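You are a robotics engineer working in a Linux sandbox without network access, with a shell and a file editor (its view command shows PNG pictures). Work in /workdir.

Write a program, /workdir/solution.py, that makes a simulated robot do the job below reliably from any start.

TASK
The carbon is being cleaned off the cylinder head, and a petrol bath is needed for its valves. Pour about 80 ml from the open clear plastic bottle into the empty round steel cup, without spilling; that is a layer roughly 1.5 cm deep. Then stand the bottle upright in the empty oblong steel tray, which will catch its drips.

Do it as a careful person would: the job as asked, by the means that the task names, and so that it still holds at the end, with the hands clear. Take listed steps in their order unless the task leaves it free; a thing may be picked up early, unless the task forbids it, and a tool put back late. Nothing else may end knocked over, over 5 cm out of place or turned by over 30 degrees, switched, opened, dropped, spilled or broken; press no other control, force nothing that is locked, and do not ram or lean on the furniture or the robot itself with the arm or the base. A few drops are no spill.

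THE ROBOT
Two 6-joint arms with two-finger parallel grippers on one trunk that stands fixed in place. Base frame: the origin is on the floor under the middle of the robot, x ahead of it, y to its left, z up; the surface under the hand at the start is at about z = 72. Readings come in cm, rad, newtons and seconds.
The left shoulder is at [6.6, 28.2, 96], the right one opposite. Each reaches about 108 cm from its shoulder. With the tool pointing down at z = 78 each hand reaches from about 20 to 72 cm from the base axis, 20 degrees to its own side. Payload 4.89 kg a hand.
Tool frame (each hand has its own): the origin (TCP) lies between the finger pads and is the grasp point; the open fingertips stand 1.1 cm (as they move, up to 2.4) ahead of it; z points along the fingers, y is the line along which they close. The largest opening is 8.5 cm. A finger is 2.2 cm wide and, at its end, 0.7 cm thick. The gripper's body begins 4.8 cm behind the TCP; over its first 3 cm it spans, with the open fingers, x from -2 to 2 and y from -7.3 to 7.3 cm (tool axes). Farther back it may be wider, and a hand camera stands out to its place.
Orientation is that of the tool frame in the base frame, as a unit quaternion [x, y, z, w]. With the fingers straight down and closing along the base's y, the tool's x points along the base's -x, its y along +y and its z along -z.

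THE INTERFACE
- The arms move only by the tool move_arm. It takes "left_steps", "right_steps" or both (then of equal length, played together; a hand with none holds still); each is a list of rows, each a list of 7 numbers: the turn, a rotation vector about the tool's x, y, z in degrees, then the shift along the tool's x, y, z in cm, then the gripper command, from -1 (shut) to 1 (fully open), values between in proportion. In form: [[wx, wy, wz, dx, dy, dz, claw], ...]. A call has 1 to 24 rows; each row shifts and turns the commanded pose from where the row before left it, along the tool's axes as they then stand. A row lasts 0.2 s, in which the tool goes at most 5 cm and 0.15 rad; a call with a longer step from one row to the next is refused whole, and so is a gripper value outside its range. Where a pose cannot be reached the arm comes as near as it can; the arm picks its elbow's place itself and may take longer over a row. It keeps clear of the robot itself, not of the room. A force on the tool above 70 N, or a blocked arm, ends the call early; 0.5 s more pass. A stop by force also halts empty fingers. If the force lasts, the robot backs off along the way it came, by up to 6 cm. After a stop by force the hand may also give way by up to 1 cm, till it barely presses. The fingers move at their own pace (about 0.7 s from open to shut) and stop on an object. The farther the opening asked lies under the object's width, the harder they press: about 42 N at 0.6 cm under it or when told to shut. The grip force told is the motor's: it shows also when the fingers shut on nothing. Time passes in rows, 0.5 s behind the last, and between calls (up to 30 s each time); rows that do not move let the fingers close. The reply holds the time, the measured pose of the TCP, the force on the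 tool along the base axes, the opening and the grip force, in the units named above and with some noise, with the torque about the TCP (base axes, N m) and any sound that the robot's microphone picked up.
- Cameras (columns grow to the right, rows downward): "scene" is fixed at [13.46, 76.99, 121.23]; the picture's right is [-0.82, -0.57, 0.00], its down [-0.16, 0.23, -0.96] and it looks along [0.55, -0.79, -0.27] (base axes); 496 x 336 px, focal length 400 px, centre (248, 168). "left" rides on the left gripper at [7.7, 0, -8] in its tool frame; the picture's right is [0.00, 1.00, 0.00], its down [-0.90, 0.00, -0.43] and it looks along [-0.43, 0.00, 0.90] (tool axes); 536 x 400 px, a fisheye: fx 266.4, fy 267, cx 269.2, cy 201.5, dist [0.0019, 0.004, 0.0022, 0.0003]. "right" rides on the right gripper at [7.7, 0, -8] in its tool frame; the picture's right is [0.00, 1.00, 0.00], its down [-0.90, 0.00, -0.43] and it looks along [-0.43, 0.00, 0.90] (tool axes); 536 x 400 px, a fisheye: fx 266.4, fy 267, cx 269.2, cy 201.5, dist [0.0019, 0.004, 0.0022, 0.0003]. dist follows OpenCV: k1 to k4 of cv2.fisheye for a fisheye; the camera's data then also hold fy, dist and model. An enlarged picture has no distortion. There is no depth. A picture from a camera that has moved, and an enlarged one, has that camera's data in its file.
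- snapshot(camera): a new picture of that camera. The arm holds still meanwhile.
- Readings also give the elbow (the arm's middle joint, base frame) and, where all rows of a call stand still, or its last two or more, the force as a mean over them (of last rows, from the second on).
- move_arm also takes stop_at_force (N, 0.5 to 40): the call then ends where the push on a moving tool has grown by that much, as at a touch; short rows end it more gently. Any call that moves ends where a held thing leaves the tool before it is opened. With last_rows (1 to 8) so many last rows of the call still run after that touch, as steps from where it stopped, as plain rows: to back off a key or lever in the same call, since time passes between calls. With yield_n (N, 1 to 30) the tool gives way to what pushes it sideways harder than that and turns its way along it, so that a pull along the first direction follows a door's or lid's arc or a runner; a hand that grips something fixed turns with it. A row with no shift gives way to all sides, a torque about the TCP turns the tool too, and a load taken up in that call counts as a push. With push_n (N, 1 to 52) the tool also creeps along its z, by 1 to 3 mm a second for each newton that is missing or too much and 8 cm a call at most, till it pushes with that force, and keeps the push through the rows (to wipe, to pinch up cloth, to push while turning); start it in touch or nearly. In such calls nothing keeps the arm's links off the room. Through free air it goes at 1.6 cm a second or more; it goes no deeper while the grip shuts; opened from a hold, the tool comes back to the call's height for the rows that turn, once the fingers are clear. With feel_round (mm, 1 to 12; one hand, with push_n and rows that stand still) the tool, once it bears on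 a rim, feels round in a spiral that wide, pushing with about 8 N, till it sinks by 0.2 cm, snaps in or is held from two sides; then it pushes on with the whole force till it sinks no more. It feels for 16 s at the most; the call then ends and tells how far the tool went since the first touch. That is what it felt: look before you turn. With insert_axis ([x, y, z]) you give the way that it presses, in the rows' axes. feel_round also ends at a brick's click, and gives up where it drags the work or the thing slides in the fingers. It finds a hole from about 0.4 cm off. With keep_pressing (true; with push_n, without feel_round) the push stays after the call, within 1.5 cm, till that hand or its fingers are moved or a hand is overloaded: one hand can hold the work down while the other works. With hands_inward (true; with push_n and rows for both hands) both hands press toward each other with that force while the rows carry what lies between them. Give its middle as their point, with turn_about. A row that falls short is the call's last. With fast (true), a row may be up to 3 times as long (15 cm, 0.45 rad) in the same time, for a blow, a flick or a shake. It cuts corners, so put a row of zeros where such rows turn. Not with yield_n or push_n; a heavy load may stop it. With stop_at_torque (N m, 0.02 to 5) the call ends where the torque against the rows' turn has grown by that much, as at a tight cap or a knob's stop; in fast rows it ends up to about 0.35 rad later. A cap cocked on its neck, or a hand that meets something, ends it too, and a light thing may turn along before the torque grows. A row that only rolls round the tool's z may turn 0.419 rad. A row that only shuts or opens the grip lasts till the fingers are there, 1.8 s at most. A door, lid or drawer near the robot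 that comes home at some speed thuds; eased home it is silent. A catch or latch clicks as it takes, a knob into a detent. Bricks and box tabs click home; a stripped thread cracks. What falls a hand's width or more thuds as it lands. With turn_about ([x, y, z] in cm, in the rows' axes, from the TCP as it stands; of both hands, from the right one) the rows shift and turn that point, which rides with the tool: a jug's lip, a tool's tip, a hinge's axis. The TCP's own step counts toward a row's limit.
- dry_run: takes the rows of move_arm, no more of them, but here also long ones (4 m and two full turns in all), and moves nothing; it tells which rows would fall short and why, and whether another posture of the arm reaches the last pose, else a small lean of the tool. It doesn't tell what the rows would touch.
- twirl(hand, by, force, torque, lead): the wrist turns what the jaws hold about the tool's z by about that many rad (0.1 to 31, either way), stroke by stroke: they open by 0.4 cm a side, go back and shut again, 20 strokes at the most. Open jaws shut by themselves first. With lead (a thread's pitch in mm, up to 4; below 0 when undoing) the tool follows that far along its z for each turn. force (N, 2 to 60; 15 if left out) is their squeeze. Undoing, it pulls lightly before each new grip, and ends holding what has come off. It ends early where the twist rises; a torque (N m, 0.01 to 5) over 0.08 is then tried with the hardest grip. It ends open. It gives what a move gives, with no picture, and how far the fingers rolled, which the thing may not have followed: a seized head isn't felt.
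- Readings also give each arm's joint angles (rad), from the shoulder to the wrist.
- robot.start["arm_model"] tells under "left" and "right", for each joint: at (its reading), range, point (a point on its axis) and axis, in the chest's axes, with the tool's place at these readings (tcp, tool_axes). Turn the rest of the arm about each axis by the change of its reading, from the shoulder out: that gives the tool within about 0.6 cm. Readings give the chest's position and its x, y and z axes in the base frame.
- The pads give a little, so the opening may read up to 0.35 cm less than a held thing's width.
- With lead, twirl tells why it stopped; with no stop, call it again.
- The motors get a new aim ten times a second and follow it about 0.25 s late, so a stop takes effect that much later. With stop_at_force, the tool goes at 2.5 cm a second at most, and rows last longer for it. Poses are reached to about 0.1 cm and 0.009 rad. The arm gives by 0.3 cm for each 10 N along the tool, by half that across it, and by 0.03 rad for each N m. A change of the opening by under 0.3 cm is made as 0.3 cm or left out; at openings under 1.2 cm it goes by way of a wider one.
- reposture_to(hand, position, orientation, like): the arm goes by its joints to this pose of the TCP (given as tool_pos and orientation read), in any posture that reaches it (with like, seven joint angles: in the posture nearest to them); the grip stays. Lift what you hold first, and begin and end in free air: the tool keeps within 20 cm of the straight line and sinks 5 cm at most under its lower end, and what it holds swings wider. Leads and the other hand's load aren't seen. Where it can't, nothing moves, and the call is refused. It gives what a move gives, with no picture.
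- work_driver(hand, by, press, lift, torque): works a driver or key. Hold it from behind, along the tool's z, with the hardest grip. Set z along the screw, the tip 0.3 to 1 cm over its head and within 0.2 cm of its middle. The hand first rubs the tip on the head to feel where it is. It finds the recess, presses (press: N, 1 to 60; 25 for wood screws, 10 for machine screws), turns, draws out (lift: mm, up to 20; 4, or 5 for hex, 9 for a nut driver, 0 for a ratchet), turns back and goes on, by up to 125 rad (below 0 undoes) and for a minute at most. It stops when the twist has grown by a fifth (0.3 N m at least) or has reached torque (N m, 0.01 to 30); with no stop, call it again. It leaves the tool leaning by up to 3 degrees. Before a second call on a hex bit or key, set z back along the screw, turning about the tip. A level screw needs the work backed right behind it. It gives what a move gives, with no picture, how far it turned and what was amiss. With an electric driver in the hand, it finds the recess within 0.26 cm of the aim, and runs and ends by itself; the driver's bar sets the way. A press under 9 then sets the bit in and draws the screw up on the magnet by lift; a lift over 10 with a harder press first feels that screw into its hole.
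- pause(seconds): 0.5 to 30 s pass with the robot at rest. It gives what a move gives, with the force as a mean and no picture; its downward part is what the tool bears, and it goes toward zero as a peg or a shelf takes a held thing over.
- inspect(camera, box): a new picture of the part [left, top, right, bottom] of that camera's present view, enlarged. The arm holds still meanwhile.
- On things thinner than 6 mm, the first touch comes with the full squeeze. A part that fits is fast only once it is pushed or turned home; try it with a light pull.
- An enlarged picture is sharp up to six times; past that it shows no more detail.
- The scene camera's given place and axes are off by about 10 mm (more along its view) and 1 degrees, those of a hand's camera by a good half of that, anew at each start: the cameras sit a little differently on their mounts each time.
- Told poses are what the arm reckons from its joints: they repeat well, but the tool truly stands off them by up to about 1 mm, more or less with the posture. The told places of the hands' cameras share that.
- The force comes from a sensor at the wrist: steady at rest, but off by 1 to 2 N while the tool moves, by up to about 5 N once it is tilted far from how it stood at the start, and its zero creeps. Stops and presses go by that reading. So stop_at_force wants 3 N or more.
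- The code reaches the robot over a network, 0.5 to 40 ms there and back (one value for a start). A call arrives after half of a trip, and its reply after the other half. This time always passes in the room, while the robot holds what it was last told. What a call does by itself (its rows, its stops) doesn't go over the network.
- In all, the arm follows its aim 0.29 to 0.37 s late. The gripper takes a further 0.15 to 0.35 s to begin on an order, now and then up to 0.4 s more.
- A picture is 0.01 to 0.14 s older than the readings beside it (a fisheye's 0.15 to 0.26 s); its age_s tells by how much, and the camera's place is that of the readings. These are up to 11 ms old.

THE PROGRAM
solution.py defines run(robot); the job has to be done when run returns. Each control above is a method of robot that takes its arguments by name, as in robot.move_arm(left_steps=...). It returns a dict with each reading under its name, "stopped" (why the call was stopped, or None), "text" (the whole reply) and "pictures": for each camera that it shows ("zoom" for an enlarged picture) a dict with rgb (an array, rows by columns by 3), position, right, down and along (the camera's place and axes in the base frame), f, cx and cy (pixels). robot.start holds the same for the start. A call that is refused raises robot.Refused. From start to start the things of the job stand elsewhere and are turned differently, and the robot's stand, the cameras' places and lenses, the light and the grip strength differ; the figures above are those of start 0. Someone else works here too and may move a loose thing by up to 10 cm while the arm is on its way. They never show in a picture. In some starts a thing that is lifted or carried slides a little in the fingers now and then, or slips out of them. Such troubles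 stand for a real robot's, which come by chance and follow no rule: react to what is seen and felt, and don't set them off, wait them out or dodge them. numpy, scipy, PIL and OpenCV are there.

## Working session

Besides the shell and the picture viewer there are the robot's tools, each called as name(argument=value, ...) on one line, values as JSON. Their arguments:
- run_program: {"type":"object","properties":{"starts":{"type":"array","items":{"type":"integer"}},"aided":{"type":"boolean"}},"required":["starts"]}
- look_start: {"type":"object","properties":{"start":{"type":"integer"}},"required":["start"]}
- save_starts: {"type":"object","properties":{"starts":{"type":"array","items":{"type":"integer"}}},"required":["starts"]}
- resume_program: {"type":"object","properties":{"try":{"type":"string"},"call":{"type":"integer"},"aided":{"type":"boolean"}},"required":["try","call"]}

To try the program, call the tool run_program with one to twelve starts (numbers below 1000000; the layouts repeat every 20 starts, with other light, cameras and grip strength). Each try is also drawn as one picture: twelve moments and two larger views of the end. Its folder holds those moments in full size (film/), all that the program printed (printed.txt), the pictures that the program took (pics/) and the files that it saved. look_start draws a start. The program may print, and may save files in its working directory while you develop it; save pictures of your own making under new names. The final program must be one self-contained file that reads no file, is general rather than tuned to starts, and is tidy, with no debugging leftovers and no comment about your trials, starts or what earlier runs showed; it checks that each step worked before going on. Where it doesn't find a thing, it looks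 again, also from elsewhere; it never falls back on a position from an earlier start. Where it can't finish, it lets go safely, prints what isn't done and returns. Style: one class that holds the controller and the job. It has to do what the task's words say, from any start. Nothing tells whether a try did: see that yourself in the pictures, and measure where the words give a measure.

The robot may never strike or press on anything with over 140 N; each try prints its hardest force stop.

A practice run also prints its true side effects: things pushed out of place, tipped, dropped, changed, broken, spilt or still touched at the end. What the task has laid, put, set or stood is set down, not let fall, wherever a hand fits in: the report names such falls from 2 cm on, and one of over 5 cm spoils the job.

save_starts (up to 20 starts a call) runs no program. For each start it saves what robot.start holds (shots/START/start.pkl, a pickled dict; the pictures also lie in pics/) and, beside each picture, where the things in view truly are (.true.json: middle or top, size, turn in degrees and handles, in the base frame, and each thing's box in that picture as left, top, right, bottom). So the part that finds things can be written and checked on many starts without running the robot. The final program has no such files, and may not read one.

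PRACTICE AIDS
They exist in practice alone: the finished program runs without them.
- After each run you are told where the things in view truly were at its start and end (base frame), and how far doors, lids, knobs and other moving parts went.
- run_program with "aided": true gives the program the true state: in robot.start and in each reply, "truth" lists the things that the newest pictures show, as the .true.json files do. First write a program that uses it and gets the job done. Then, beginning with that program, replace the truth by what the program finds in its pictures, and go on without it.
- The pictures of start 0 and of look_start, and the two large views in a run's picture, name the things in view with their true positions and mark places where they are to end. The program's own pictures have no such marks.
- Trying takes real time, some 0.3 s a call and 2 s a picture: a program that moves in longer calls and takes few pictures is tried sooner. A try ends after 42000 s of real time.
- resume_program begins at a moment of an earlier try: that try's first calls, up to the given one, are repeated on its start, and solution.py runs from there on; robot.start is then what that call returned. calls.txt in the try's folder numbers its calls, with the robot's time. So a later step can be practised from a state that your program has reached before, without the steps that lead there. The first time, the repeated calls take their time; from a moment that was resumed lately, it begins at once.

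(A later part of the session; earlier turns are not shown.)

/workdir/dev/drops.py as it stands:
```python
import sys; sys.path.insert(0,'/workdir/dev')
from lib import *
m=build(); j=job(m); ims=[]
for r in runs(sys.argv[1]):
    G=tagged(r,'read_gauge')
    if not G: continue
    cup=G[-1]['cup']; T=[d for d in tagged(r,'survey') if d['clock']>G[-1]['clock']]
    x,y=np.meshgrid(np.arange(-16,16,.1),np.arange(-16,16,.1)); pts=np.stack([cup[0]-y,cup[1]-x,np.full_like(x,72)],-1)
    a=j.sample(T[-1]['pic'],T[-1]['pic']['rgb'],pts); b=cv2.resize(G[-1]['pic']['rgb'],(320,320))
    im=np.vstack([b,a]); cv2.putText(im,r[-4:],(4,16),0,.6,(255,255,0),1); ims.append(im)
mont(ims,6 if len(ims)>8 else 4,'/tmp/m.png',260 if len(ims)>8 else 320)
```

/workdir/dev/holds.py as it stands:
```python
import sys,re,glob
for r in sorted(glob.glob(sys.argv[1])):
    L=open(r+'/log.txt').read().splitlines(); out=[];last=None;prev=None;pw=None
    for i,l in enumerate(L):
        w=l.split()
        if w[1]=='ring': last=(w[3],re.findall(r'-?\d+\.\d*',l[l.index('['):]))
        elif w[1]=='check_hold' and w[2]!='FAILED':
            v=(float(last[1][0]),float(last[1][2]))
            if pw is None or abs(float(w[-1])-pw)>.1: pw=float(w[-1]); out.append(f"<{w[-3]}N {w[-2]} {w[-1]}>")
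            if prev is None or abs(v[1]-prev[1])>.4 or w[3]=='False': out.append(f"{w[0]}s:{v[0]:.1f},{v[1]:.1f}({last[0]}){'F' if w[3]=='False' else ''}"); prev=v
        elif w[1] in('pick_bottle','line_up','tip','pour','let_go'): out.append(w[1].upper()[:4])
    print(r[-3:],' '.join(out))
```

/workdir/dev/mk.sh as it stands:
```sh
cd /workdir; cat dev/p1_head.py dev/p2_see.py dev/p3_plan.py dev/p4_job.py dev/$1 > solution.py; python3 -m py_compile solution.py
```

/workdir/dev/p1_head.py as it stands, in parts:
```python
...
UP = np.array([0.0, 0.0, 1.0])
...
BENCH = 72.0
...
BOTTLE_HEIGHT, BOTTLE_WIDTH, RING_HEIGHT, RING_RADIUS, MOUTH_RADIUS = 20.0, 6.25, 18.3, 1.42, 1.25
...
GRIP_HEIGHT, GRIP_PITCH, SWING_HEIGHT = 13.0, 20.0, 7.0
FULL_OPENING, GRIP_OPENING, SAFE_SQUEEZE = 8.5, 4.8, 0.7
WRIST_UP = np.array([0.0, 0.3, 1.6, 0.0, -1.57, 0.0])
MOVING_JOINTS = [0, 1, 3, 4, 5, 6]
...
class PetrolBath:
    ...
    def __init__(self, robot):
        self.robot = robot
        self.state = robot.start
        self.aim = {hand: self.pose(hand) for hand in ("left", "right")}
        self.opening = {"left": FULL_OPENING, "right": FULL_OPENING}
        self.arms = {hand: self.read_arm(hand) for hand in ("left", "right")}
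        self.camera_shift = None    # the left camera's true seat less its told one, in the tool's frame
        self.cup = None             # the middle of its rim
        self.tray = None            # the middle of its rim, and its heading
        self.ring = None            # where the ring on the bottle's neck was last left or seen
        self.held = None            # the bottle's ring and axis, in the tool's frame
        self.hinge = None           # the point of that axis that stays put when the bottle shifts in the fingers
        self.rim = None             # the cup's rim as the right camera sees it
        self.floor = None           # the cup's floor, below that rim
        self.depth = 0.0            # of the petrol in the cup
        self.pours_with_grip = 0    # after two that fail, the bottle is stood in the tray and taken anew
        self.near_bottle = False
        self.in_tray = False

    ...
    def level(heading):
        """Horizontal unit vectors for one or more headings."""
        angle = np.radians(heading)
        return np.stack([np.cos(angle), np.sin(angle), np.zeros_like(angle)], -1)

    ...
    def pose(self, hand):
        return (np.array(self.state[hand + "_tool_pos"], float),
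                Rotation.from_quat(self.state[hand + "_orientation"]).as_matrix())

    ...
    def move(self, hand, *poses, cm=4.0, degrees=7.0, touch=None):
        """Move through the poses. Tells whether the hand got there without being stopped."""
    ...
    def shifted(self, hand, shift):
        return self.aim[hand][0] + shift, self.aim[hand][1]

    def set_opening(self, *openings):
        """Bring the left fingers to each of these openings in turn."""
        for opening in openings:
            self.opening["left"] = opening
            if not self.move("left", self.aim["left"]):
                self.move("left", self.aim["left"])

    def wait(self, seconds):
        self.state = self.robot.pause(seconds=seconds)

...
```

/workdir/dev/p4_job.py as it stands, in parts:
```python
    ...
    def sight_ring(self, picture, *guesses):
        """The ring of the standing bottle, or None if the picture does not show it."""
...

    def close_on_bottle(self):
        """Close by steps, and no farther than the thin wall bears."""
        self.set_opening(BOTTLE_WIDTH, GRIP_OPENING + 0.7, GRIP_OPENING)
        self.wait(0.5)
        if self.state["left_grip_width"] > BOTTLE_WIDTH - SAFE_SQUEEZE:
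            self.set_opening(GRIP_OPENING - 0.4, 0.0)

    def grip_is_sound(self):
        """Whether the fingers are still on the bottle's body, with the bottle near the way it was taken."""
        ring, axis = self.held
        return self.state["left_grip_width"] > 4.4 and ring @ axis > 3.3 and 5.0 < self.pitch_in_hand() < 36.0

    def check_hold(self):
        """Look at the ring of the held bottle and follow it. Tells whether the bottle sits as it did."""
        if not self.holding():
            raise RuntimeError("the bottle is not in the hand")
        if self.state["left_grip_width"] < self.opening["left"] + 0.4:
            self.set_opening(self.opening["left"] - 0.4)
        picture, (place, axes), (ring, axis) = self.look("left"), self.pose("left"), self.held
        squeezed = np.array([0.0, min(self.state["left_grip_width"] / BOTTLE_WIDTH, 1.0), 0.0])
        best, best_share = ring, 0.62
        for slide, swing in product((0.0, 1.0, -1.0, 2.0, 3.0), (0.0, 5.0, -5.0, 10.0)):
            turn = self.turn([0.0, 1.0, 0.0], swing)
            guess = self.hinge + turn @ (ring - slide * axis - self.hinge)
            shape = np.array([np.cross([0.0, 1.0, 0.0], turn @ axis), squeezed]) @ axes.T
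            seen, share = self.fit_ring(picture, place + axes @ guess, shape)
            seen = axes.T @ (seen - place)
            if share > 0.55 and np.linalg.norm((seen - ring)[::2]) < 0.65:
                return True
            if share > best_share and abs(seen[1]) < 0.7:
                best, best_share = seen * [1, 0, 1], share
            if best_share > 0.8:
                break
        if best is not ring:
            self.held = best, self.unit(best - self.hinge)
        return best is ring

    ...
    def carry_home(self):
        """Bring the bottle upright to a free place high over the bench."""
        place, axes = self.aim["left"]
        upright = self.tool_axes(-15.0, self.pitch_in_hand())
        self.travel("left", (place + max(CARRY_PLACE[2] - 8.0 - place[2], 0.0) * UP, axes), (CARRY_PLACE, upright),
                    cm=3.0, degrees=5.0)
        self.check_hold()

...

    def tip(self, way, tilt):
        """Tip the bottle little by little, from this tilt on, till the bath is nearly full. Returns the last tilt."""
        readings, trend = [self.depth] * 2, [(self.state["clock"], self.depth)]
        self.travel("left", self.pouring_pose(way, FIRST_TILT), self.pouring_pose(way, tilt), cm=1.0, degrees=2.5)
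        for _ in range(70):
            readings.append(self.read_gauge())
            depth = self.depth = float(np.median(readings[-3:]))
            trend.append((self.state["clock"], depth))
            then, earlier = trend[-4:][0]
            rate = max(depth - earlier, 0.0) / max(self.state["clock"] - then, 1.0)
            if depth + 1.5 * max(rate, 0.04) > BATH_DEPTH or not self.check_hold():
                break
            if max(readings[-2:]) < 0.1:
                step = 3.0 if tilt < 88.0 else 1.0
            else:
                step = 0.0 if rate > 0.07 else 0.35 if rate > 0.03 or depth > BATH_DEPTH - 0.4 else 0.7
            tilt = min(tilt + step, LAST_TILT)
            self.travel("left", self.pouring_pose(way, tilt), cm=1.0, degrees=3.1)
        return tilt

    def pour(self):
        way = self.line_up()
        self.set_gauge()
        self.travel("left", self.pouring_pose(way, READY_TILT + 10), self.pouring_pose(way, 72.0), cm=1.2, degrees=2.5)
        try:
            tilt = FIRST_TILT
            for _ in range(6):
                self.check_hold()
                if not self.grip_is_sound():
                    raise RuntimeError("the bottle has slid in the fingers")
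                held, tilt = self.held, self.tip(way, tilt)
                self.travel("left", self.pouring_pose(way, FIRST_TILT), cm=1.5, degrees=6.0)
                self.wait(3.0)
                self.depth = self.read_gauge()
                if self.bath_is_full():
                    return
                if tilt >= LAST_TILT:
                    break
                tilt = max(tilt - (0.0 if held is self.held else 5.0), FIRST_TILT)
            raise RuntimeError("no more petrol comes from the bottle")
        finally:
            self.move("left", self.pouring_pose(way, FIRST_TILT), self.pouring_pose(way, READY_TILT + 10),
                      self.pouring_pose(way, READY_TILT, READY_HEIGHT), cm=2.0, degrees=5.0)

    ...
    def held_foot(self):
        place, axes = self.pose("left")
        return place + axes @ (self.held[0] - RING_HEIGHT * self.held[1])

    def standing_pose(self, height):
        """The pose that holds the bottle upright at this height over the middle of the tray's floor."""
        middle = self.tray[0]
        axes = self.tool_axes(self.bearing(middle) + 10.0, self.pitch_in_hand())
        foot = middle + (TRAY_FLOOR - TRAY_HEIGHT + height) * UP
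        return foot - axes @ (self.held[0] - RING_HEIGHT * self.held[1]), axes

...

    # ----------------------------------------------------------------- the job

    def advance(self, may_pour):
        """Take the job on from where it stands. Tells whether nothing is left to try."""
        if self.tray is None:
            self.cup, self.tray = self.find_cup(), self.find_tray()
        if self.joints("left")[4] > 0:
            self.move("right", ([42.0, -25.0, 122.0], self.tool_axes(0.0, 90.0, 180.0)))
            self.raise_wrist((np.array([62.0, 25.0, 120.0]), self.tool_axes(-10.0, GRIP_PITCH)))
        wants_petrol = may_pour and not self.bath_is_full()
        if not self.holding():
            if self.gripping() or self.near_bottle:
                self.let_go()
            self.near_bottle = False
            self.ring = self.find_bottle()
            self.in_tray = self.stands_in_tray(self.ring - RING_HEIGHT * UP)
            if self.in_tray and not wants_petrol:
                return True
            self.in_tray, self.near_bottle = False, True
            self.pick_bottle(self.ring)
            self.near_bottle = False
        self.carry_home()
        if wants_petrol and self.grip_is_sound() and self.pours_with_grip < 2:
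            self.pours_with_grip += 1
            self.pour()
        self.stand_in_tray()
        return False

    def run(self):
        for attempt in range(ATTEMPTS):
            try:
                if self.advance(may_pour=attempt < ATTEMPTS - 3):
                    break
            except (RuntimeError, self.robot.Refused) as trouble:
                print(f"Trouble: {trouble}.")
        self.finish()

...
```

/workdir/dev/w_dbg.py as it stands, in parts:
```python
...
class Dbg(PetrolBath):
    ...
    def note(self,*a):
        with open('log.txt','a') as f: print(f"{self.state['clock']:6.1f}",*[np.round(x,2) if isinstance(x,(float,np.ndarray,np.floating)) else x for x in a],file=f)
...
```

run_program(starts=[55,54,58,59,60,61,62,63,64,65])

```text
start 55: the program ran to its end; ended at 121 s after 137 calls; force stops 0; side effects: none; picture: runs/014_start55/film.png
truly, at the start (base frame, cm): petrol bottle middle [91.6, 16.1, 101.0], turned -90.0 degrees; steel rinsing cup middle [46.6, 12.3, 75.8], turned 76.0 degrees; wash tray top [46.0, -16.0, 72.3], turned -89.0 degrees; cylinder head middle [80.0, 13.3, 96.0], turned -90.0 degrees; scooter wheel middle [73.5, 66.2, 92.7], turned to 0.0 degrees (shut 0.0, open 360.0); T-handle scraper middle [78.2, -0.1, 91.4], turned 177.0 degrees
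truly, at the end (base frame, cm): petrol bottle middle [45.8, -17.0, 82.4], turned -121.0 degrees; steel rinsing cup middle [46.6, 12.3, 75.8], turned 76.0 degrees; wash tray top [46.0, -16.0, 72.3], turned -89.0 degrees; steel wash tray middle [46.0, -16.0, 74.1], turned -90.0 degrees; T-handle scraper middle [78.2, -0.1, 91.4], turned 177.0 degrees; cream-handled pick middle [78.5, -2.7, 91.3], turned -6.0 degrees
truly, parts that move: scooter wheel turns from 0 (shut) to 360 (open) degrees: 0 at the start, 0 to 0 on the way, 0 at the end
The cup holds about 81 ml, 1.48 cm deep.
The bottle stands in the tray.

start 54: the program ran to its end; ended at 126 s after 161 calls; force stops 0; side effects: none; picture: runs/014_start54/film.png
truly, at the start (base frame, cm): petrol bottle middle [91.6, 16.1, 101.0], turned -90.0 degrees; steel rinsing cup middle [49.7, 0.9, 75.8], turned 80.0 degrees; wash tray top [46.0, -16.0, 72.3], turned -89.0 degrees; cylinder head middle [80.0, 13.3, 96.0], turned -90.0 degrees; T-handle scraper middle [78.2, -0.1, 91.4], turned 177.0 degrees; narrow oily rag middle [76.7, -20.4, 90.1], its own corners [[69.1, -21.5, 88.7], [76.2, -28.1, 89.6], [83.7, -19.7, 92.1], [76.3, -13.1, 91.6]], 76% lying open; small rag middle [74.8, -30.4, 89.8], its own corners [[68.7, -27.3, 89.1], [70.9, -34.7, 87.7], [80.9, -33.4, 90.9], [79.0, -25.5, 90.1]], 79% lying open; cream-handled pick middle [78.5, -2.7, 91.3], turned -6.0 degrees; low wooden stool middle [83.2, 9.3, 81.5], turned -90.0 degrees; large oily rag middle [88.0, -23.9, 93.0], its own corners [[80.7, -33.1, 89.7], [91.8, -34.9, 89.6], [100.3, -13.8, 92.7], [78.6, -18.8, 90.6]], 29% lying open; bottle cap middle [45.0, 28.0, 72.8], turned -90.0 degrees
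truly, at the end (base frame, cm): petrol bottle middle [46.8, -17.2, 82.4], turned -121.0 degrees; steel rinsing cup middle [49.7, 0.9, 75.8], turned 80.0 degrees; wash tray top [46.0, -16.0, 72.3], turned -89.0 degrees; steel wash tray middle [46.0, -16.0, 74.1], turned -90.0 degrees; T-handle scraper middle [78.2, -0.1, 91.4], turned 177.0 degrees; cream-handled pick middle [78.5, -2.7, 91.3], turned -6.0 degrees
The cup holds about 74 ml, 1.34 cm deep.
The bottle stands in the tray.

start 58: the program ran to its end; ended at 122 s after 146 calls; force stops 0; side effects: none; picture: runs/014_start58/film.png
truly, at the start (base frame, cm): petrol bottle middle [91.6, 16.1, 101.0], turned -90.0 degrees; steel rinsing cup middle [44.8, 18.3, 75.8], turned 63.0 degrees; wash tray top [46.0, -16.0, 72.3], turned -89.0 degrees; cylinder head middle [80.0, 13.3, 96.0], turned -90.0 degrees; T-handle scraper middle [78.2, -0.1, 91.4], turned 177.0 degrees; narrow oily rag middle [76.7, -20.4, 90.1], its own corners [[69.1, -21.5, 88.7], [76.2, -28.1, 89.6], [83.7, -19.7, 92.1], [76.3, -13.1, 91.6]], 76% lying open; small rag middle [74.8, -30.4, 89.8], its own corners [[68.7, -27.3, 89.1], [70.9, -34.7, 87.7], [80.9, -33.4, 90.9], [79.0, -25.5, 90.1]], 79% lying open; cream-handled pick middle [78.5, -2.7, 91.3], turned -6.0 degrees; low wooden stool middle [83.2, 9.3, 81.5], turned -90.0 degrees; bottle cap middle [45.0, 28.0, 72.8], turned -90.0 degrees
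truly, at the end (base frame, cm): petrol bottle middle [46.3, -16.5, 82.4], turned -121.0 degrees; steel rinsing cup middle [44.8, 18.3, 75.8], turned 63.0 degrees; wash tray top [46.0, -16.0, 72.3], turned -89.0 degrees; T-handle scraper middle [78.2, -0.1, 91.4], turned 177.0 degrees; steel wash tray middle [46.0, -16.0, 74.1], turned -90.0 degrees; cream-handled pick middle [78.5, -2.7, 91.3], turned -6.0 degrees
The cup holds about 79 ml, 1.42 cm deep.
The bottle stands in the tray.

start 59: the program ran to its end; ended at 123 s after 136 calls; force stops 0; side effects: none; picture: runs/014_start59/film.png
truly, at the start (base frame, cm): petrol bottle middle [91.6, 11.1, 101.0], turned -90.0 degrees; steel rinsing cup middle [60.5, 8.5, 75.8], turned -147.0 degrees; wash tray top [46.0, -21.0, 72.3], turned -89.0 degrees; T-handle scraper middle [78.2, -5.1, 91.4], turned 177.0 degrees; narrow oily rag middle [76.7, -25.4, 90.1], its own corners [[69.1, -26.5, 88.7], [76.2, -33.1, 89.6], [83.7, -24.7, 92.1], [76.3, -18.1, 91.6]], 76% lying open; cream-handled pick middle [78.5, -7.7, 91.3], turned -6.0 degrees; small rag middle [74.8, -35.4, 89.8], its own corners [[68.7, -32.3, 89.1], [70.9, -39.7, 87.7], [80.9, -38.4, 90.9], [79.0, -30.5, 90.1]], 79% lying open; cylinder head middle [80.0, 8.3, 96.0], turned -90.0 degrees; large oily rag middle [88.0, -28.9, 93.0], its own corners [[80.6, -38.1, 89.7], [91.8, -39.9, 89.6], [100.3, -18.8, 92.7], [78.6, -23.8, 90.6]], 29% lying open; steel wash tray middle [46.0, -21.0, 74.1], turned -90.0 degrees
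truly, at the end (base frame, cm): petrol bottle middle [46.0, -21.3, 82.4], turned -119.0 degrees; steel rinsing cup middle [60.5, 8.5, 75.8], turned -147.0 degrees; wash tray top [46.0, -21.0, 72.3], turned -89.0 degrees; T-handle scraper middle [78.2, -5.1, 91.4], turned 177.0 degrees; steel wash tray middle [46.0, -21.0, 74.1], turned -90.0 degrees; cream-handled pick middle [78.5, -7.7, 91.3], turned -6.0 degrees
truly, parts that move: scooter wheel turns from 0 (shut) to 360 (open) degrees: 0 at the start, 0 to 0 on the way, 0 at the end
The cup holds about 77 ml, 1.40 cm deep.
The bottle stands in the tray.

start 60: the program ran to its end; ended at 118 s after 154 calls; force stops 0; side effects: none; picture: runs/014_start60/film.png
truly, at the start (base frame, cm): petrol bottle middle [96.6, 21.1, 101.0], turned -90.0 degrees; steel rinsing cup middle [65.2, 29.7, 75.8], turned -21.0 degrees; wash tray top [51.0, -11.0, 72.3], turned -89.0 degrees; T-handle scraper middle [83.2, 4.9, 91.4], turned 177.0 degrees; cream-handled pick middle [83.5, 2.3, 91.3], turned -6.0 degrees; steel wash tray middle [51.0, -11.0, 74.1], turned -90.0 degrees
truly, at the end (base frame, cm): petrol bottle middle [52.7, -12.9, 82.4], turned -115.0 degrees; steel rinsing cup middle [65.2, 29.7, 75.8], turned -21.0 degrees; wash tray top [51.0, -11.0, 72.3], turned -89.0 degrees; steel wash tray middle [51.0, -11.0, 74.1], turned -90.0 degrees; T-handle scraper middle [83.2, 4.9, 91.4], turned 177.0 degrees; cream-handled pick middle [83.5, 2.3, 91.3], turned -6.0 degrees; narrow oily rag middle [81.7, -15.4, 90.1], its own corners [[74.1, -16.5, 88.7], [81.2, -23.1, 89.6], [88.7, -14.7, 92.1], [81.3, -8.1, 91.6]], 76% lying open
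truly, parts that move: scooter wheel turns from 0 (shut) to 360 (open) degrees: 0 at the start, 0 to 0 on the way, 0 at the end
The cup holds about 77 ml, 1.39 cm deep.
The bottle stands in the tray.

start 61: the program ran to its end; ended at 114 s after 134 calls; force stops 0; side effects: none; picture: runs/014_start61/film.png
truly, at the start (base frame, cm): petrol bottle middle [91.6, 16.1, 101.0], turned -90.0 degrees; steel rinsing cup middle [50.6, 14.3, 75.8], turned -109.0 degrees; wash tray top [46.0, -16.0, 72.3], turned -89.0 degrees; cylinder head middle [80.0, 13.3, 96.0], turned -90.0 degrees
truly, at the end (base frame, cm): petrol bottle middle [45.0, -15.5, 82.4], turned -121.0 degrees; steel rinsing cup middle [50.6, 14.3, 75.8], turned -109.0 degrees; wash tray top [46.0, -16.0, 72.3], turned -89.0 degrees; T-handle scraper middle [78.2, -0.1, 91.4], turned 177.0 degrees; steel wash tray middle [46.0, -16.0, 74.1], turned -90.0 degrees; cream-handled pick middle [78.5, -2.7, 91.3], turned -6.0 degrees; narrow oily rag middle [76.7, -20.4, 90.1], its own corners [[69.1, -21.5, 88.7], [76.2, -28.1, 89.6], [83.7, -19.7, 92.1], [76.3, -13.1, 91.6]], 76% lying open
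The cup holds about 84 ml, 1.52 cm deep.
The bottle stands in the tray.

start 62: the program ran to its end; ended at 122 s after 151 calls; force stops 0; side effects: none; picture: runs/014_start62/film.png
truly, at the start (base frame, cm): petrol bottle middle [91.6, 11.1, 101.0], turned -90.0 degrees; steel rinsing cup middle [59.8, 10.8, 75.8], turned -51.0 degrees; wash tray top [46.0, -21.0, 72.3], turned -89.0 degrees; cylinder head middle [80.0, 8.3, 96.0], turned -90.0 degrees; T-handle scraper middle [78.2, -5.1, 91.4], turned 177.0 degrees
truly, at the end (base frame, cm): petrol bottle middle [46.2, -20.4, 82.4], turned -118.0 degrees; steel rinsing cup middle [59.8, 10.8, 75.8], turned -51.0 degrees; wash tray top [46.0, -21.0, 72.3], turned -89.0 degrees; T-handle scraper middle [78.2, -5.1, 91.4], turned 177.0 degrees; steel wash tray middle [46.0, -21.0, 74.1], turned -90.0 degrees; cream-handled pick middle [78.5, -7.7, 91.3], turned -6.0 degrees
truly, parts that move: scooter wheel turns from 0 (shut) to 360 (open) degrees: 0 at the start, 0 to 0 on the way, 0 at the end
The cup holds about 83 ml, 1.50 cm deep.
The bottle stands in the tray.

start 63: the program ran to its end; ended at 117 s after 134 calls; force stops 0; side effects: none; picture: runs/014_start63/film.png
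truly, at the start (base frame, cm): petrol bottle middle [91.6, 16.1, 101.0], turned -90.0 degrees; steel rinsing cup middle [32.3, 14.5, 75.8], turned 22.0 degrees; wash tray top [46.0, -16.0, 72.3], turned -89.0 degrees; narrow oily rag middle [76.7, -20.4, 90.1], its own corners [[69.1, -21.5, 88.7], [76.2, -28.1, 89.6], [83.7, -19.7, 92.1], [76.3, -13.1, 91.6]], 76% lying open; small rag middle [74.8, -30.4, 89.8], its own corners [[68.7, -27.3, 89.1], [70.9, -34.7, 87.7], [80.9, -33.4, 90.9], [79.0, -25.5, 90.1]], 79% lying open; T-handle scraper middle [78.2, -0.1, 91.4], turned 177.0 degrees; cream-handled pick middle [78.5, -2.7, 91.3], turned -6.0 degrees; large oily rag middle [88.0, -23.9, 93.0], its own corners [[80.7, -33.1, 89.7], [91.8, -34.9, 89.6], [100.3, -13.8, 92.7], [78.6, -18.8, 90.6]], 29% lying open; cylinder head middle [80.0, 13.3, 96.0], turned -90.0 degrees; paste tin lid middle [92.1, -2.2, 96.9], turned -90.0 degrees; engine crankcase middle [84.4, -21.3, 87.9], turned -90.0 degrees; steel wash tray middle [46.0, -16.0, 74.1], turned -90.0 degrees; grinding paste tin middle [92.1, -2.2, 93.9], turned -90.0 degrees
truly, at the end (base frame, cm): petrol bottle middle [46.4, -17.1, 82.4], turned -121.0 degrees; steel rinsing cup middle [32.3, 14.5, 75.8], turned 22.0 degrees; wash tray top [46.0, -16.0, 72.3], turned -89.0 degrees; steel wash tray middle [46.0, -16.0, 74.1], turned -90.0 degrees; T-handle scraper middle [78.2, -0.1, 91.4], turned 177.0 degrees; cream-handled pick middle [78.5, -2.7, 91.3], turned -6.0 degrees
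The cup holds about 77 ml, 1.39 cm deep.
The bottle stands in the tray.

start 64: the program ran to its end; ended at 118 s after 136 calls; force stops 0; side effects: none; picture: runs/014_start64/film.png
truly, at the start (base frame, cm): petrol bottle middle [91.6, 16.1, 101.0], turned -90.0 degrees; steel rinsing cup middle [38.6, 12.4, 75.8], turned 120.0 degrees; wash tray top [46.0, -16.0, 72.3], turned -89.0 degrees; cylinder head middle [80.0, 13.3, 96.0], turned -90.0 degrees; small rag middle [74.8, -30.4, 89.8], its own corners [[68.7, -27.3, 89.1], [70.9, -34.7, 87.7], [80.9, -33.4, 90.9], [79.0, -25.5, 90.1]], 79% lying open; narrow oily rag middle [76.7, -20.4, 90.1], its own corners [[69.1, -21.5, 88.7], [76.2, -28.1, 89.6], [83.7, -19.7, 92.1], [76.3, -13.1, 91.6]], 76% lying open; T-handle scraper middle [78.2, -0.1, 91.4], turned 177.0 degrees; cream-handled pick middle [78.5, -2.7, 91.3], turned -6.0 degrees; large oily rag middle [88.0, -23.9, 93.0], its own corners [[80.7, -33.1, 89.7], [91.8, -34.9, 89.6], [100.3, -13.8, 92.7], [78.6, -18.8, 90.6]], 29% lying open; steel wash tray middle [46.0, -16.0, 74.1], turned -90.0 degrees
truly, at the end (base frame, cm): petrol bottle middle [45.8, -15.2, 82.4], turned -120.0 degrees; steel rinsing cup middle [38.6, 12.4, 75.8], turned 120.0 degrees; wash tray top [46.0, -16.0, 72.3], turned -89.0 degrees; T-handle scraper middle [78.2, -0.1, 91.4], turned 177.0 degrees; steel wash tray middle [46.0, -16.0, 74.1], turned -90.0 degrees; cream-handled pick middle [78.5, -2.7, 91.3], turned -6.0 degrees
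The cup holds about 79 ml, 1.42 cm deep.
The bottle stands in the tray.

start 65: the program ran to its end; ended at 125 s after 155 calls; force stops 0; side effects: none; picture: runs/014_start65/film.png
truly, at the start (base frame, cm): petrol bottle middle [96.6, 11.1, 101.0], turned -90.0 degrees; steel rinsing cup middle [61.9, 13.0, 75.8], turned -140.0 degrees; wash tray top [51.0, -21.0, 72.3], turned -89.0 degrees; cylinder head middle [85.0, 8.3, 96.0], turned -90.0 degrees
truly, at the end (base frame, cm): petrol bottle middle [50.3, -22.1, 82.4], turned -117.0 degrees; steel rinsing cup middle [61.9, 13.0, 75.8], turned -140.0 degrees; wash tray top [51.0, -21.0, 72.3], turned -89.0 degrees; steel wash tray middle [51.0, -21.0, 74.1], turned -90.0 degrees; T-handle scraper middle [83.2, -5.1, 91.4], turned 177.0 degrees; cream-handled pick middle [83.5, -7.7, 91.3], turned -6.0 degrees
truly, parts that move: scooter wheel turns from 0 (shut) to 360 (open) degrees: 0 at the start, 0 to 0 on the way, 0 at the end
The cup holds about 87 ml, 1.57 cm deep.
The bottle stands in the tray.
```

```bash
cd /workdir; python3 dev/holds.py 'runs/014*'; for r in runs/014*; do echo $r $(grep calibrate_on $r/log.txt | cut -c22-) $(grep -c "sight_ring.*None" $r/log.txt) $(grep set_gauge $r/log.txt | awk '{print $(NF-1),$NF}') "minshare" $(grep " gauge" $r/log.txt | awk '{print $6}' | sort -n | head -1) "maxd" $(grep " gauge" $r/log.txt | awk '{print $7}' | sort -n | tail -1) $(grep " stop" $r/log.txt | wc -l); done; python3 dev/drops.py 'runs/014*'
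```

```text
t54 <35.1N 4.8 5.51> 33.3s:5.0,-1.7(0.94) PICK LINE 53.4s:4.8,-2.5(0.94)F TIP POUR LET_
t55 <23.4N 4.8 5.53> 32.4s:5.0,-1.6(0.96) PICK LINE 52.5s:4.8,-1.2(0.93) TIP TIP POUR LET_
t58 <24.8N 4.8 5.53> 33.4s:5.0,-2.0(0.96) PICK LINE TIP POUR 97.7s:4.8,-2.6(0.94)F LET_
t59 <27.1N 0.0 5.65> 35.5s:5.0,-1.5(0.94) PICK LINE TIP TIP POUR LET_
t60 <25.9N 0.0 5.57> 34.0s:4.9,-1.6(0.97) PICK LINE 52.2s:4.6,-2.7(0.99)F TIP POUR 99.7s:4.5,-3.2(0.85) LET_
t61 <37.0N 4.8 5.31> 34.0s:4.9,-1.5(0.93) 37.6s:4.9,-2.5(0.93)F PICK LINE TIP POUR LET_
t62 <29.4N 0.0 5.61> 34.9s:5.1,-1.5(0.93) PICK LINE TIP POUR LET_
t63 <26.0N 0.0 5.51> 35.3s:5.1,-1.6(0.96) PICK 51.9s:4.9,-1.2(0.9) LINE 55.7s:4.9,-1.8(0.92) TIP POUR LET_
t64 <31.0N 0.0 5.56> 34.5s:5.1,-1.6(0.93) PICK LINE TIP POUR LET_
t65 <21.7N 0.0 5.68> 34.1s:4.9,-1.6(0.97) PICK LINE TIP POUR LET_
runs/014_start54 [ 91.53 16.17 109.19] [0.08 0.33 0.6 ] 0 7.26 0.81 minshare 0.81 maxd 0.12 1
runs/014_start55 [ 91.72 16.05 109.19] [-0.73 -0.08 0.48] 0 7.36 0.89 minshare 0.75 maxd 0.04 1
runs/014_start58 [ 91.75 16.01 109.3 ] [-0.01 0.51 -0.28] 0 7.16 0.97 minshare 0.83 maxd 0.02 1
runs/014_start59 [ 91.57 11.12 109.32] [0.05 0.62 0.19] 0 7.24 0.85 minshare 0.6 maxd 0.1 1
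runs/014_start60 [ 96.59 21.19 109.23] [-0.14 0.23 0.12] 0 7.22 0.9 minshare 0.82 maxd 0.03 1
runs/014_start61 [ 91.67 16.14 109.24] [-0.31 -0.23 1.91] 0 7.06 0.88 minshare 0.83 maxd 0.02 1
runs/014_start62 [ 91.68 11.08 109.11] [ 0.29 -0.22 -0.11] 0 7.2 0.93 minshare 0.71 maxd 0.1 1
runs/014_start63 0 [ 91.72 15.97 109.18] [ 0.11 -0.33 -0.18] 0 7.2 0.97 minshare 0.78 maxd 0.08 1
runs/014_start64 [ 91.67 16.06 109.24] [-0.43 0.4 0.87] 0 7.14 0.97 minshare 0.78 maxd 0.04 1
runs/014_start65 [ 96.61 11.08 109.23] [ 0.42 -0.05 -0.06] 0 7.32 0.93 minshare 0.86 maxd 0.03 1
```

View /tmp/m.png

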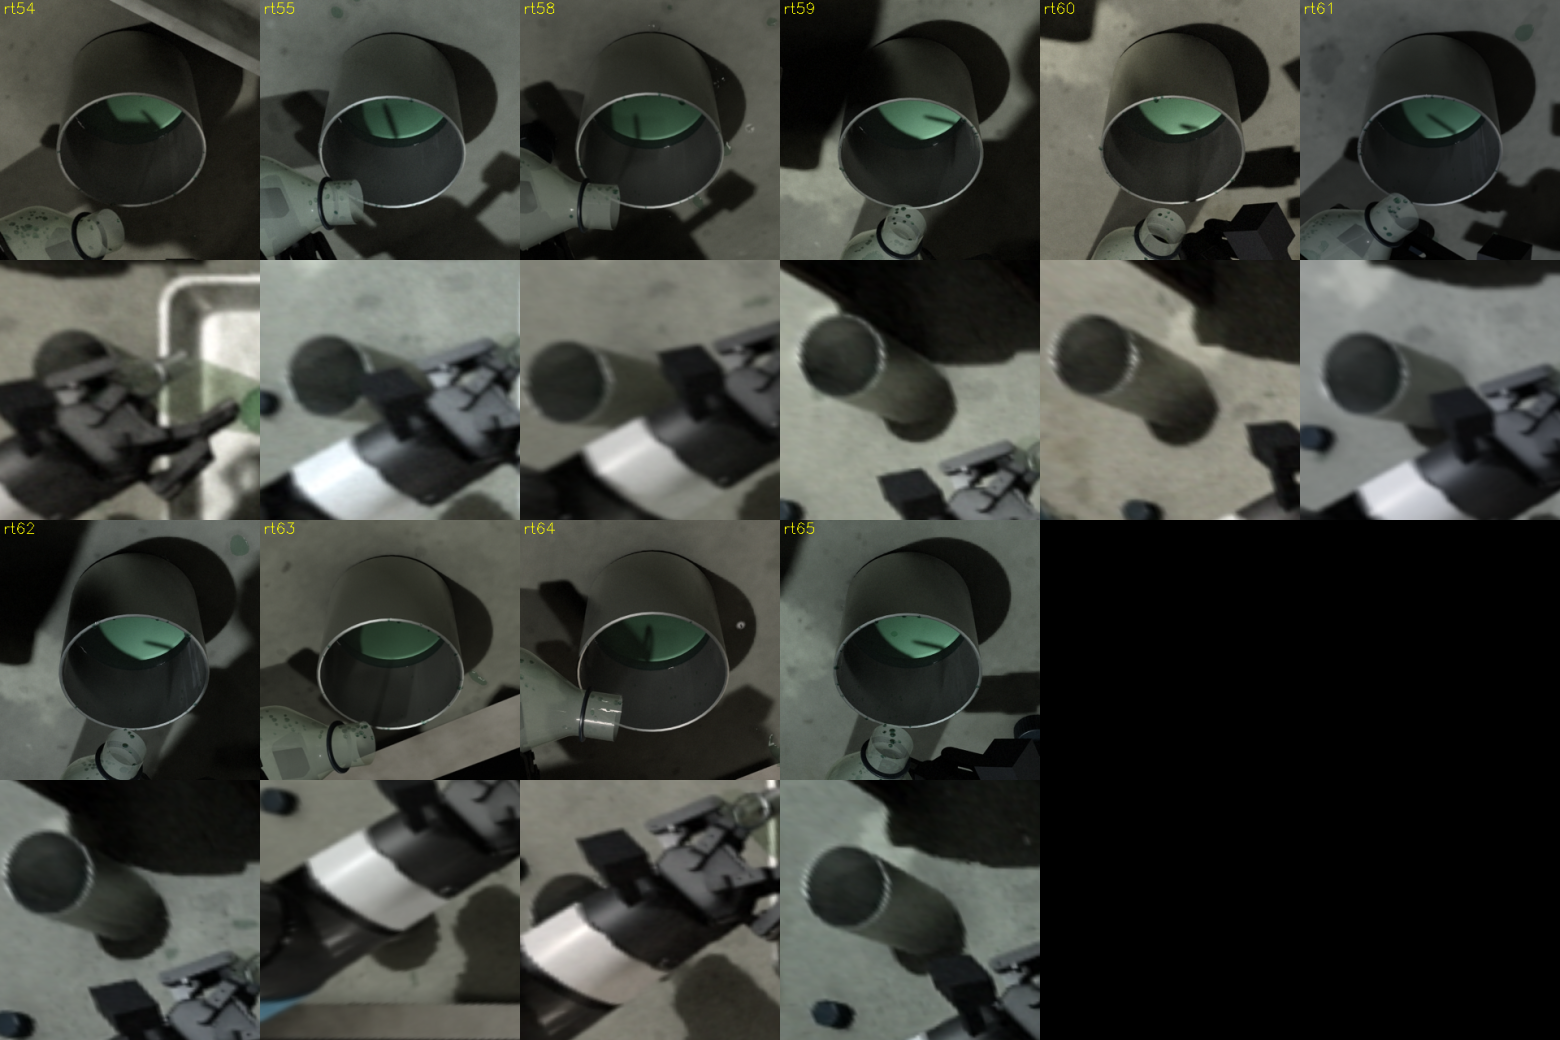

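```bash
cd /workdir; cat > dev/pours.py <<'E'
import sys,glob
for r in sorted(sum((glob.glob(a) for a in sys.argv[1:]),[])):
    try: G=[l.split() for l in open(r+'/log.txt') if ' gauge ' in l]
    except: continue
    G=[(float(w[3]),float(w[4])) for w in G if w[4]!='None']
    if not G: continue
    on=next((t for t,d in G if d>.1),None)
    print(r[5:8],r[-3:],'onset',on,'max',max(t for t,d in G),'n',len(G),' '.join(f"{d:.2f}"+('*' if t==80 else '') for t,d in G[-8:]))
E
python3 dev/pours.py 'runs/01[014]*'
```

```text
010 t40 onset 92.0 max 98.25 n 29 1.21 1.29 1.26 1.29 1.35 1.40 1.44 1.54*
010 t43 onset 95.0 max 97.8 n 24 0.78 0.94 1.13 1.18 1.19 1.55 1.46 1.46*
010 t44 onset 92.0 max 98.65 n 30 1.18 1.27 1.35 1.33 1.33 1.46 1.42 1.51*
010 t45 onset 92.0 max 96.55 n 23 0.94 1.08 1.15 1.23 1.28 1.38 1.52 1.48*
010 t46 onset 91.0 max 96.15 n 36 1.21 1.28 1.29 1.31 1.35 1.40 1.41 1.42*
010 t47 onset 80.0 max 96.1 n 53 1.26 1.31 1.47 1.41 1.29* 1.45 1.76 1.41*
010 t48 onset 95.0 max 97.8 n 25 0.95 1.12 1.15 1.08 1.33 1.39 1.29 1.42*
010 t49 onset 92.0 max 95.85 n 24 1.18 1.20 1.16 1.35 1.32 1.50 1.50 1.57*
011 t46 onset 96.0 max 100.9 n 31 1.13 1.08 1.19 1.28 1.33 1.64 1.44 1.40*
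011 t47 onset 93.0 max 98.25 n 31 1.12 1.21 1.37 1.42 1.33* 1.70 1.54 1.40*
011 t50 onset 96.0 max 101.6 n 33 1.16 1.24 1.24 1.32 1.32 1.47 1.74 1.48*
011 t51 onset 93.0 max 100.0 n 32 1.34 1.20 1.50 1.30 1.36 1.46 1.46 1.56*
011 t52 onset 92.0 max 97.95 n 30 0.95 1.46 1.45 1.33* 1.38 1.50 1.48 1.50*
011 t53 onset 95.0 max 98.85 n 25 0.89 0.90 0.89 1.17 1.23 1.30 1.32 1.40*
011 t54 onset 94.0 max 99.25 n 28 0.96 1.03 1.02 1.21 1.16 1.32 1.54 1.34*
011 t55 onset 94.0 max 99.25 n 28 0.87 0.92 1.07 0.83 1.11 1.32 1.30 1.44*
011 t56 onset 92.0 max 96.55 n 29 1.23 1.39 1.28 1.38 1.37 1.57 1.54 1.62*
011 t57 onset 95.0 max 99.55 n 25 1.00 1.02 0.98 0.99 0.96 1.32 1.62 1.46*
014 t54 onset 98.0 max 103.25 n 35 1.19 1.09 1.20 1.18 1.22 1.43 1.60 1.34*
014 t55 onset 90.0 max 96.9 n 27 1.10 1.39 1.31 1.32* 1.37 1.42 1.46 1.48*
014 t58 onset 94.0 max 98.9 n 30 1.05 1.12 1.17 1.13 1.31 1.35 1.35 1.42*
014 t59 onset 94.0 max 97.5 n 26 0.95 1.53 1.07 1.31 1.28* 1.42 1.48 1.40*
014 t60 onset 98.0 max 102.2 n 32 0.99 1.14 1.15 1.23 1.27 1.37 1.47 1.39*
014 t61 onset 93.0 max 97.2 n 26 1.24 1.25 1.21 1.19 1.36 1.44 1.42 1.52*
014 t62 onset 94.0 max 99.6 n 31 1.18 1.14 1.41 1.28 1.29 1.48 1.51 1.50*
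014 t63 onset 95.0 max 99.2 n 25 0.61 0.76 0.92 0.80 1.09 1.25 1.38 1.39*
014 t64 onset 93.0 max 97.55 n 26 1.09 1.01 0.97 1.27 0.95 1.49 1.32 1.42*
014 t65 onset 94.0 max 98.9 n 31 1.25 1.27 1.29 1.34 1.31 1.47 1.61 1.57*
```

```bash
cd /workdir; python3 - <<'E'
p=open('dev/p1_head.py').read()
p=p.replace("FULL_OPENING, GRIP_OPENING, SAFE_SQUEEZE = 8.5, 4.8, 0.7\n","FULL_OPENING, SQUEEZE = 8.5, 0.65\n")
p=p.replace("""        self.hinge = None           # the point""","""        self.grip_width = None      # as it was when the fingers last closed
        self.hinge = None           # the point""")
open('dev/p1_head.py','w').write(p)
p=open('dev/p4_job.py').read()
def sub(a,b,new):
    global p
    i=p.index(a); k=p.index(b,i); p=p[:i]+new+p[k:]
sub("    def close_on_bottle(self):","    def grip_is_sound(self):",'''    def close_on_bottle(self):
        """Close by steps till the thin wall has given a little, for a hard grip would crush it."""
        self.set_opening(BOTTLE_WIDTH)
        for opening in (5.85, 5.5, 5.15, 4.8, 4.4, 0.0):
            self.set_opening(opening)
            self.wait(0.5)
            self.grip_width = self.state["left_grip_width"]
            if self.grip_width < BOTTLE_WIDTH - SQUEEZE:
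                break

    def follow_taper(self):
        """Close further where the bottle has slid so far that the fingers are on its shoulder."""
        if self.state["left_grip_width"] < self.grip_width - 0.2:
            self.set_opening(max(self.opening["left"] - 0.5, 0.0))
            self.grip_width = self.state["left_grip_width"]

''')
p=p.replace('''        if self.state["left_grip_width"] < self.opening["left"] + 0.4:
            self.set_opening(self.opening["left"] - 0.4)
''','''        self.follow_taper()
''')
p=p.replace('''self.state["left_grip_width"] > 4.4 and ring''','''self.grip_width > 4.8 and ring''')
p=p.replace('''                self.wait(3.0)
                self.depth = self.read_gauge()
''','''                self.depth = self.settled_depth()
''')
p=p.replace('''    def tip(self, way, tilt):''','''    def settled_depth(self):
        """The depth once the ripples have died down."""
        readings = []
        for seconds in (3.0, 0.8, 0.7):
            self.wait(seconds)
            readings.append(self.read_gauge())
        return float(np.median(readings))

    def tip(self, way, tilt):''')
sub("    # ----------------------------------------------------------------- the job","    def advance(",'''    def stand_anywhere(self):
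        """Lower the bottle where the tray was last seen, or else beside that, till it stands on something level."""
        self.carry_home()
        place, axes = self.standing_pose(12.0)
        for aside in (0.0, -7.0, 7.0, -20.0):
            self.move("left", self.shifted("left", max(place[2] - self.aim["left"][0][2], 0.0) * UP))
            self.move("left", (place + [0.0, aside, 0.0], axes), cm=3.0, degrees=5.0)
            self.move("left", self.shifted("left", -14.0 * UP), cm=0.3, touch=4.0)
            if self.held_foot()[2] < BENCH + 1.2:
                break

    # ----------------------------------------------------------------- the job

''')
p=p.replace('''                self.carry_home()
                self.move("left", self.shifted("left", (BENCH - 1.0 - self.held_foot()[2]) * UP), cm=0.4, touch=4.0)
''','''                self.stand_anywhere()
''')
p=p.replace("except (RuntimeError, self.robot.Refused) as trouble:","except (RuntimeError, ValueError, self.robot.Refused) as trouble:")
open('dev/p4_job.py','w').write(p)
E
cat dev/w_dbg.py | sed '$d' | sed '$d' > dev/w_fault.py; cat >> dev/w_fault.py <<'E'
class Fault(Dbg):
    used=set()
    def once(self,k):
        if k in self.faults and k not in self.used: self.used.add(k); self.note('FAULT',k); return True
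    def grip_is_sound(self):
        return False if self.once('regrasp') else super().grip_is_sound()
    def find_cup(self):
        c=super().find_cup()
        return c+[5,-8,0] if self.held is not None and self.once('cup') else c
    def find_bottle(self):
        r=super().find_bottle()
        return r+[-1,8,0] if self.once('bottle') else r
    def calibrate_on(self,ring):
        r=super().calibrate_on(ring)
        return r+[-3,-6,0] if self.once('bottle2') else r
    def find_tray(self):
        m,h=super().find_tray()
        if 'notray' in self.faults and self.held is not None: raise RuntimeError('the tray is not to be seen')
        if self.held is not None and self.pose('left')[0][2]<103 and self.pose('left')[0][1]<0 and self.once('tray'): return m+[0,9.5,0],h
        return m,h
    def read_gauge(self):
        d=super().read_gauge()
        if d>.7 and self.once('midpour'): raise RuntimeError('the cup has moved')
        return d
def run(robot):
    j=Fault(robot); k=int(np.round(j.find_cup()[0]))
    j.faults={'regrasp'} if k>64 else {'cup','bottle','tray'} if k>55 else {'bottle2','midpour'} if k>45 else {'notray'}
    print(j.faults); j.run()
E
sh dev/mk.sh w_fault.py
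```

```text
(no output)
```

run_program(starts=[46,62,61,63], aided=true)

```text
start 46: the program ran to its end; ended at 187 s after 203 calls; force stops 0; side effects: none; picture: runs/015_start46/film.png
truly, at the start (base frame, cm): petrol bottle middle [96.6, 21.1, 101.0], turned -90.0 degrees; steel rinsing cup middle [66.7, 17.9, 75.8], turned -62.0 degrees; wash tray top [51.0, -11.0, 72.3], turned -88.0 degrees; narrow oily rag middle [81.7, -15.4, 90.1], its own corners [[74.1, -16.5, 88.7], [81.2, -23.1, 89.6], [88.7, -14.7, 92.1], [81.3, -8.1, 91.6]], 76% lying open; small rag middle [79.8, -25.3, 89.8], its own corners [[73.7, -22.3, 89.1], [75.9, -29.7, 87.7], [85.9, -28.4, 90.9], [84.0, -20.5, 90.1]], 79% lying open; cylinder head middle [85.0, 18.3, 96.0], turned -90.0 degrees; T-handle scraper middle [83.2, 4.9, 91.4], turned 177.0 degrees; cream-handled pick middle [83.5, 2.3, 91.3], turned -6.0 degrees; bottle cap middle [50.0, 33.0, 72.8], turned -90.0 degrees; large intake valve middle [45.9, 43.0, 72.8], turned -90.0 degrees; small exhaust valve middle [45.9, 49.0, 72.7], turned -90.0 degrees; steel wash tray middle [51.0, -11.0, 74.1], turned -90.0 degrees
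truly, at the end (base frame, cm): petrol bottle middle [51.3, -11.8, 82.4], turned -114.0 degrees; steel rinsing cup middle [66.7, 17.9, 75.8], turned -62.0 degrees; wash tray top [51.0, -11.0, 72.3], turned -88.0 degrees; steel wash tray middle [51.0, -11.0, 74.1], turned -90.0 degrees; T-handle scraper middle [83.2, 4.9, 91.4], turned 177.0 degrees; cream-handled pick middle [83.5, 2.3, 91.3], turned -6.0 degrees; narrow oily rag middle [81.7, -15.4, 90.1], its own corners [[74.1, -16.5, 88.7], [81.2, -23.1, 89.6], [88.7, -14.7, 92.1], [81.3, -8.1, 91.6]], 76% lying open
{'regrasp'}
The cup holds about 80 ml, 1.44 cm deep.
The bottle stands in the tray.

start 62: the program ran to its end; ended at 162 s after 175 calls; force stops 0; side effects: none; picture: runs/015_start62/film.png
truly, at the start (base frame, cm): petrol bottle middle [91.6, 11.1, 101.0], turned -90.0 degrees; steel rinsing cup middle [59.8, 10.8, 75.8], turned -51.0 degrees; wash tray top [46.0, -21.0, 72.3], turned -89.0 degrees; cylinder head middle [80.0, 8.3, 96.0], turned -90.0 degrees; T-handle scraper middle [78.2, -5.1, 91.4], turned 177.0 degrees
truly, at the end (base frame, cm): petrol bottle middle [45.6, -20.3, 82.4], turned -120.0 degrees; steel rinsing cup middle [59.8, 10.8, 75.8], turned -51.0 degrees; wash tray top [46.0, -21.0, 72.3], turned -89.0 degrees; T-handle scraper middle [78.2, -5.1, 91.4], turned 177.0 degrees; steel wash tray middle [46.0, -21.0, 74.1], turned -90.0 degrees; cream-handled pick middle [78.5, -7.7, 91.3], turned -6.0 degrees; small rag middle [74.8, -35.4, 89.8], its own corners [[68.7, -32.3, 89.1], [70.9, -39.7, 87.7], [80.9, -38.4, 90.9], [79.0, -30.5, 90.1]], 79% lying open
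truly, parts that move: scooter wheel turns from 0 (shut) to 360 (open) degrees: 0 at the start, 0 to 0 on the way, 0 at the end
{'bottle', 'tray', 'cup'}
Trouble: the bottle is no longer where it stood.
Trouble: the left hand did not get there (stopped in row 8 (left hand): the force on the tool changed by as much as was asked; the commanded pose now lies on the row's line, as far along as the tool got).
The cup holds about 81 ml, 1.47 cm deep.
The bottle stands in the tray.

start 61: the program ran to its end; ended at 178 s after 246 calls; force stops 0; side effects: none; picture: runs/015_start61/film.png
truly, at the start (base frame, cm): petrol bottle middle [91.6, 16.1, 101.0], turned -90.0 degrees; steel rinsing cup middle [50.6, 14.3, 75.8], turned -109.0 degrees; wash tray top [46.0, -16.0, 72.3], turned -89.0 degrees; cylinder head middle [80.0, 13.3, 96.0], turned -90.0 degrees
truly, at the end (base frame, cm): petrol bottle middle [46.8, -17.5, 82.4], turned -121.0 degrees; steel rinsing cup middle [50.6, 14.3, 75.8], turned -109.0 degrees; wash tray top [46.0, -16.0, 72.3], turned -89.0 degrees; T-handle scraper middle [78.2, -0.1, 91.4], turned 177.0 degrees; steel wash tray middle [46.0, -16.0, 74.1], turned -90.0 degrees; cream-handled pick middle [78.5, -2.7, 91.3], turned -6.0 degrees; narrow oily rag middle [76.7, -20.4, 90.1], its own corners [[69.1, -21.5, 88.7], [76.2, -28.1, 89.6], [83.7, -19.7, 92.1], [76.3, -13.1, 91.6]], 76% lying open
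{'bottle2', 'midpour'}
Trouble: the bottle is no longer where it stood.
Trouble: the cup has moved.
The cup holds about 80 ml, 1.45 cm deep.
The bottle stands in the tray.

start 63: the program ran to its end; ended at 165 s after 208 calls; force stops 0; side effects: none; picture: runs/015_start63/film.png
truly, at the start (base frame, cm): petrol bottle middle [91.6, 16.1, 101.0], turned -90.0 degrees; steel rinsing cup middle [32.3, 14.5, 75.8], turned 22.0 degrees; wash tray top [46.0, -16.0, 72.3], turned -89.0 degrees; narrow oily rag middle [76.7, -20.4, 90.1], its own corners [[69.1, -21.5, 88.7], [76.2, -28.1, 89.6], [83.7, -19.7, 92.1], [76.3, -13.1, 91.6]], 76% lying open; small rag middle [74.8, -30.4, 89.8], its own corners [[68.7, -27.3, 89.1], [70.9, -34.7, 87.7], [80.9, -33.4, 90.9], [79.0, -25.5, 90.1]], 79% lying open; T-handle scraper middle [78.2, -0.1, 91.4], turned 177.0 degrees; cream-handled pick middle [78.5, -2.7, 91.3], turned -6.0 degrees; large oily rag middle [88.0, -23.9, 93.0], its own corners [[80.7, -33.1, 89.7], [91.8, -34.9, 89.6], [100.3, -13.8, 92.7], [78.6, -18.8, 90.6]], 29% lying open; cylinder head middle [80.0, 13.3, 96.0], turned -90.0 degrees; paste tin lid middle [92.1, -2.2, 96.9], turned -90.0 degrees; engine crankcase middle [84.4, -21.3, 87.9], turned -90.0 degrees; steel wash tray middle [46.0, -16.0, 74.1], turned -90.0 degrees; grinding paste tin middle [92.1, -2.2, 93.9], turned -90.0 degrees
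truly, at the end (base frame, cm): petrol bottle middle [47.3, -17.0, 82.4], turned -119.0 degrees; steel rinsing cup middle [32.3, 14.5, 75.8], turned 22.0 degrees; wash tray top [46.0, -16.0, 72.3], turned -89.0 degrees; T-handle scraper middle [78.2, -0.1, 91.4], turned 177.0 degrees; steel wash tray middle [46.0, -16.0, 74.1], turned -90.0 degrees; cream-handled pick middle [78.5, -2.7, 91.3], turned -6.0 degrees; narrow oily rag middle [76.7, -20.4, 90.1], its own corners [[69.1, -21.5, 88.7], [76.2, -28.1, 89.6], [83.7, -19.7, 92.1], [76.3, -13.1, 91.6]], 76% lying open
{'notray'}
Trouble: the tray is not to be seen.
Trouble: the tray is not to be seen.
Trouble: the tray is not to be seen.
Trouble: the tray is not to be seen.
Trouble: the tray is not to be seen.
Trouble: the tray is not to be seen.
Trouble: the tray is not to be seen.
Trouble: the tray is not to be seen.
Trouble: the tray is not to be seen.
Trouble: the tray is not to be seen.
The cup holds about 84 ml, 1.52 cm deep.
Not done: the bottle does not stand in the tray.
```

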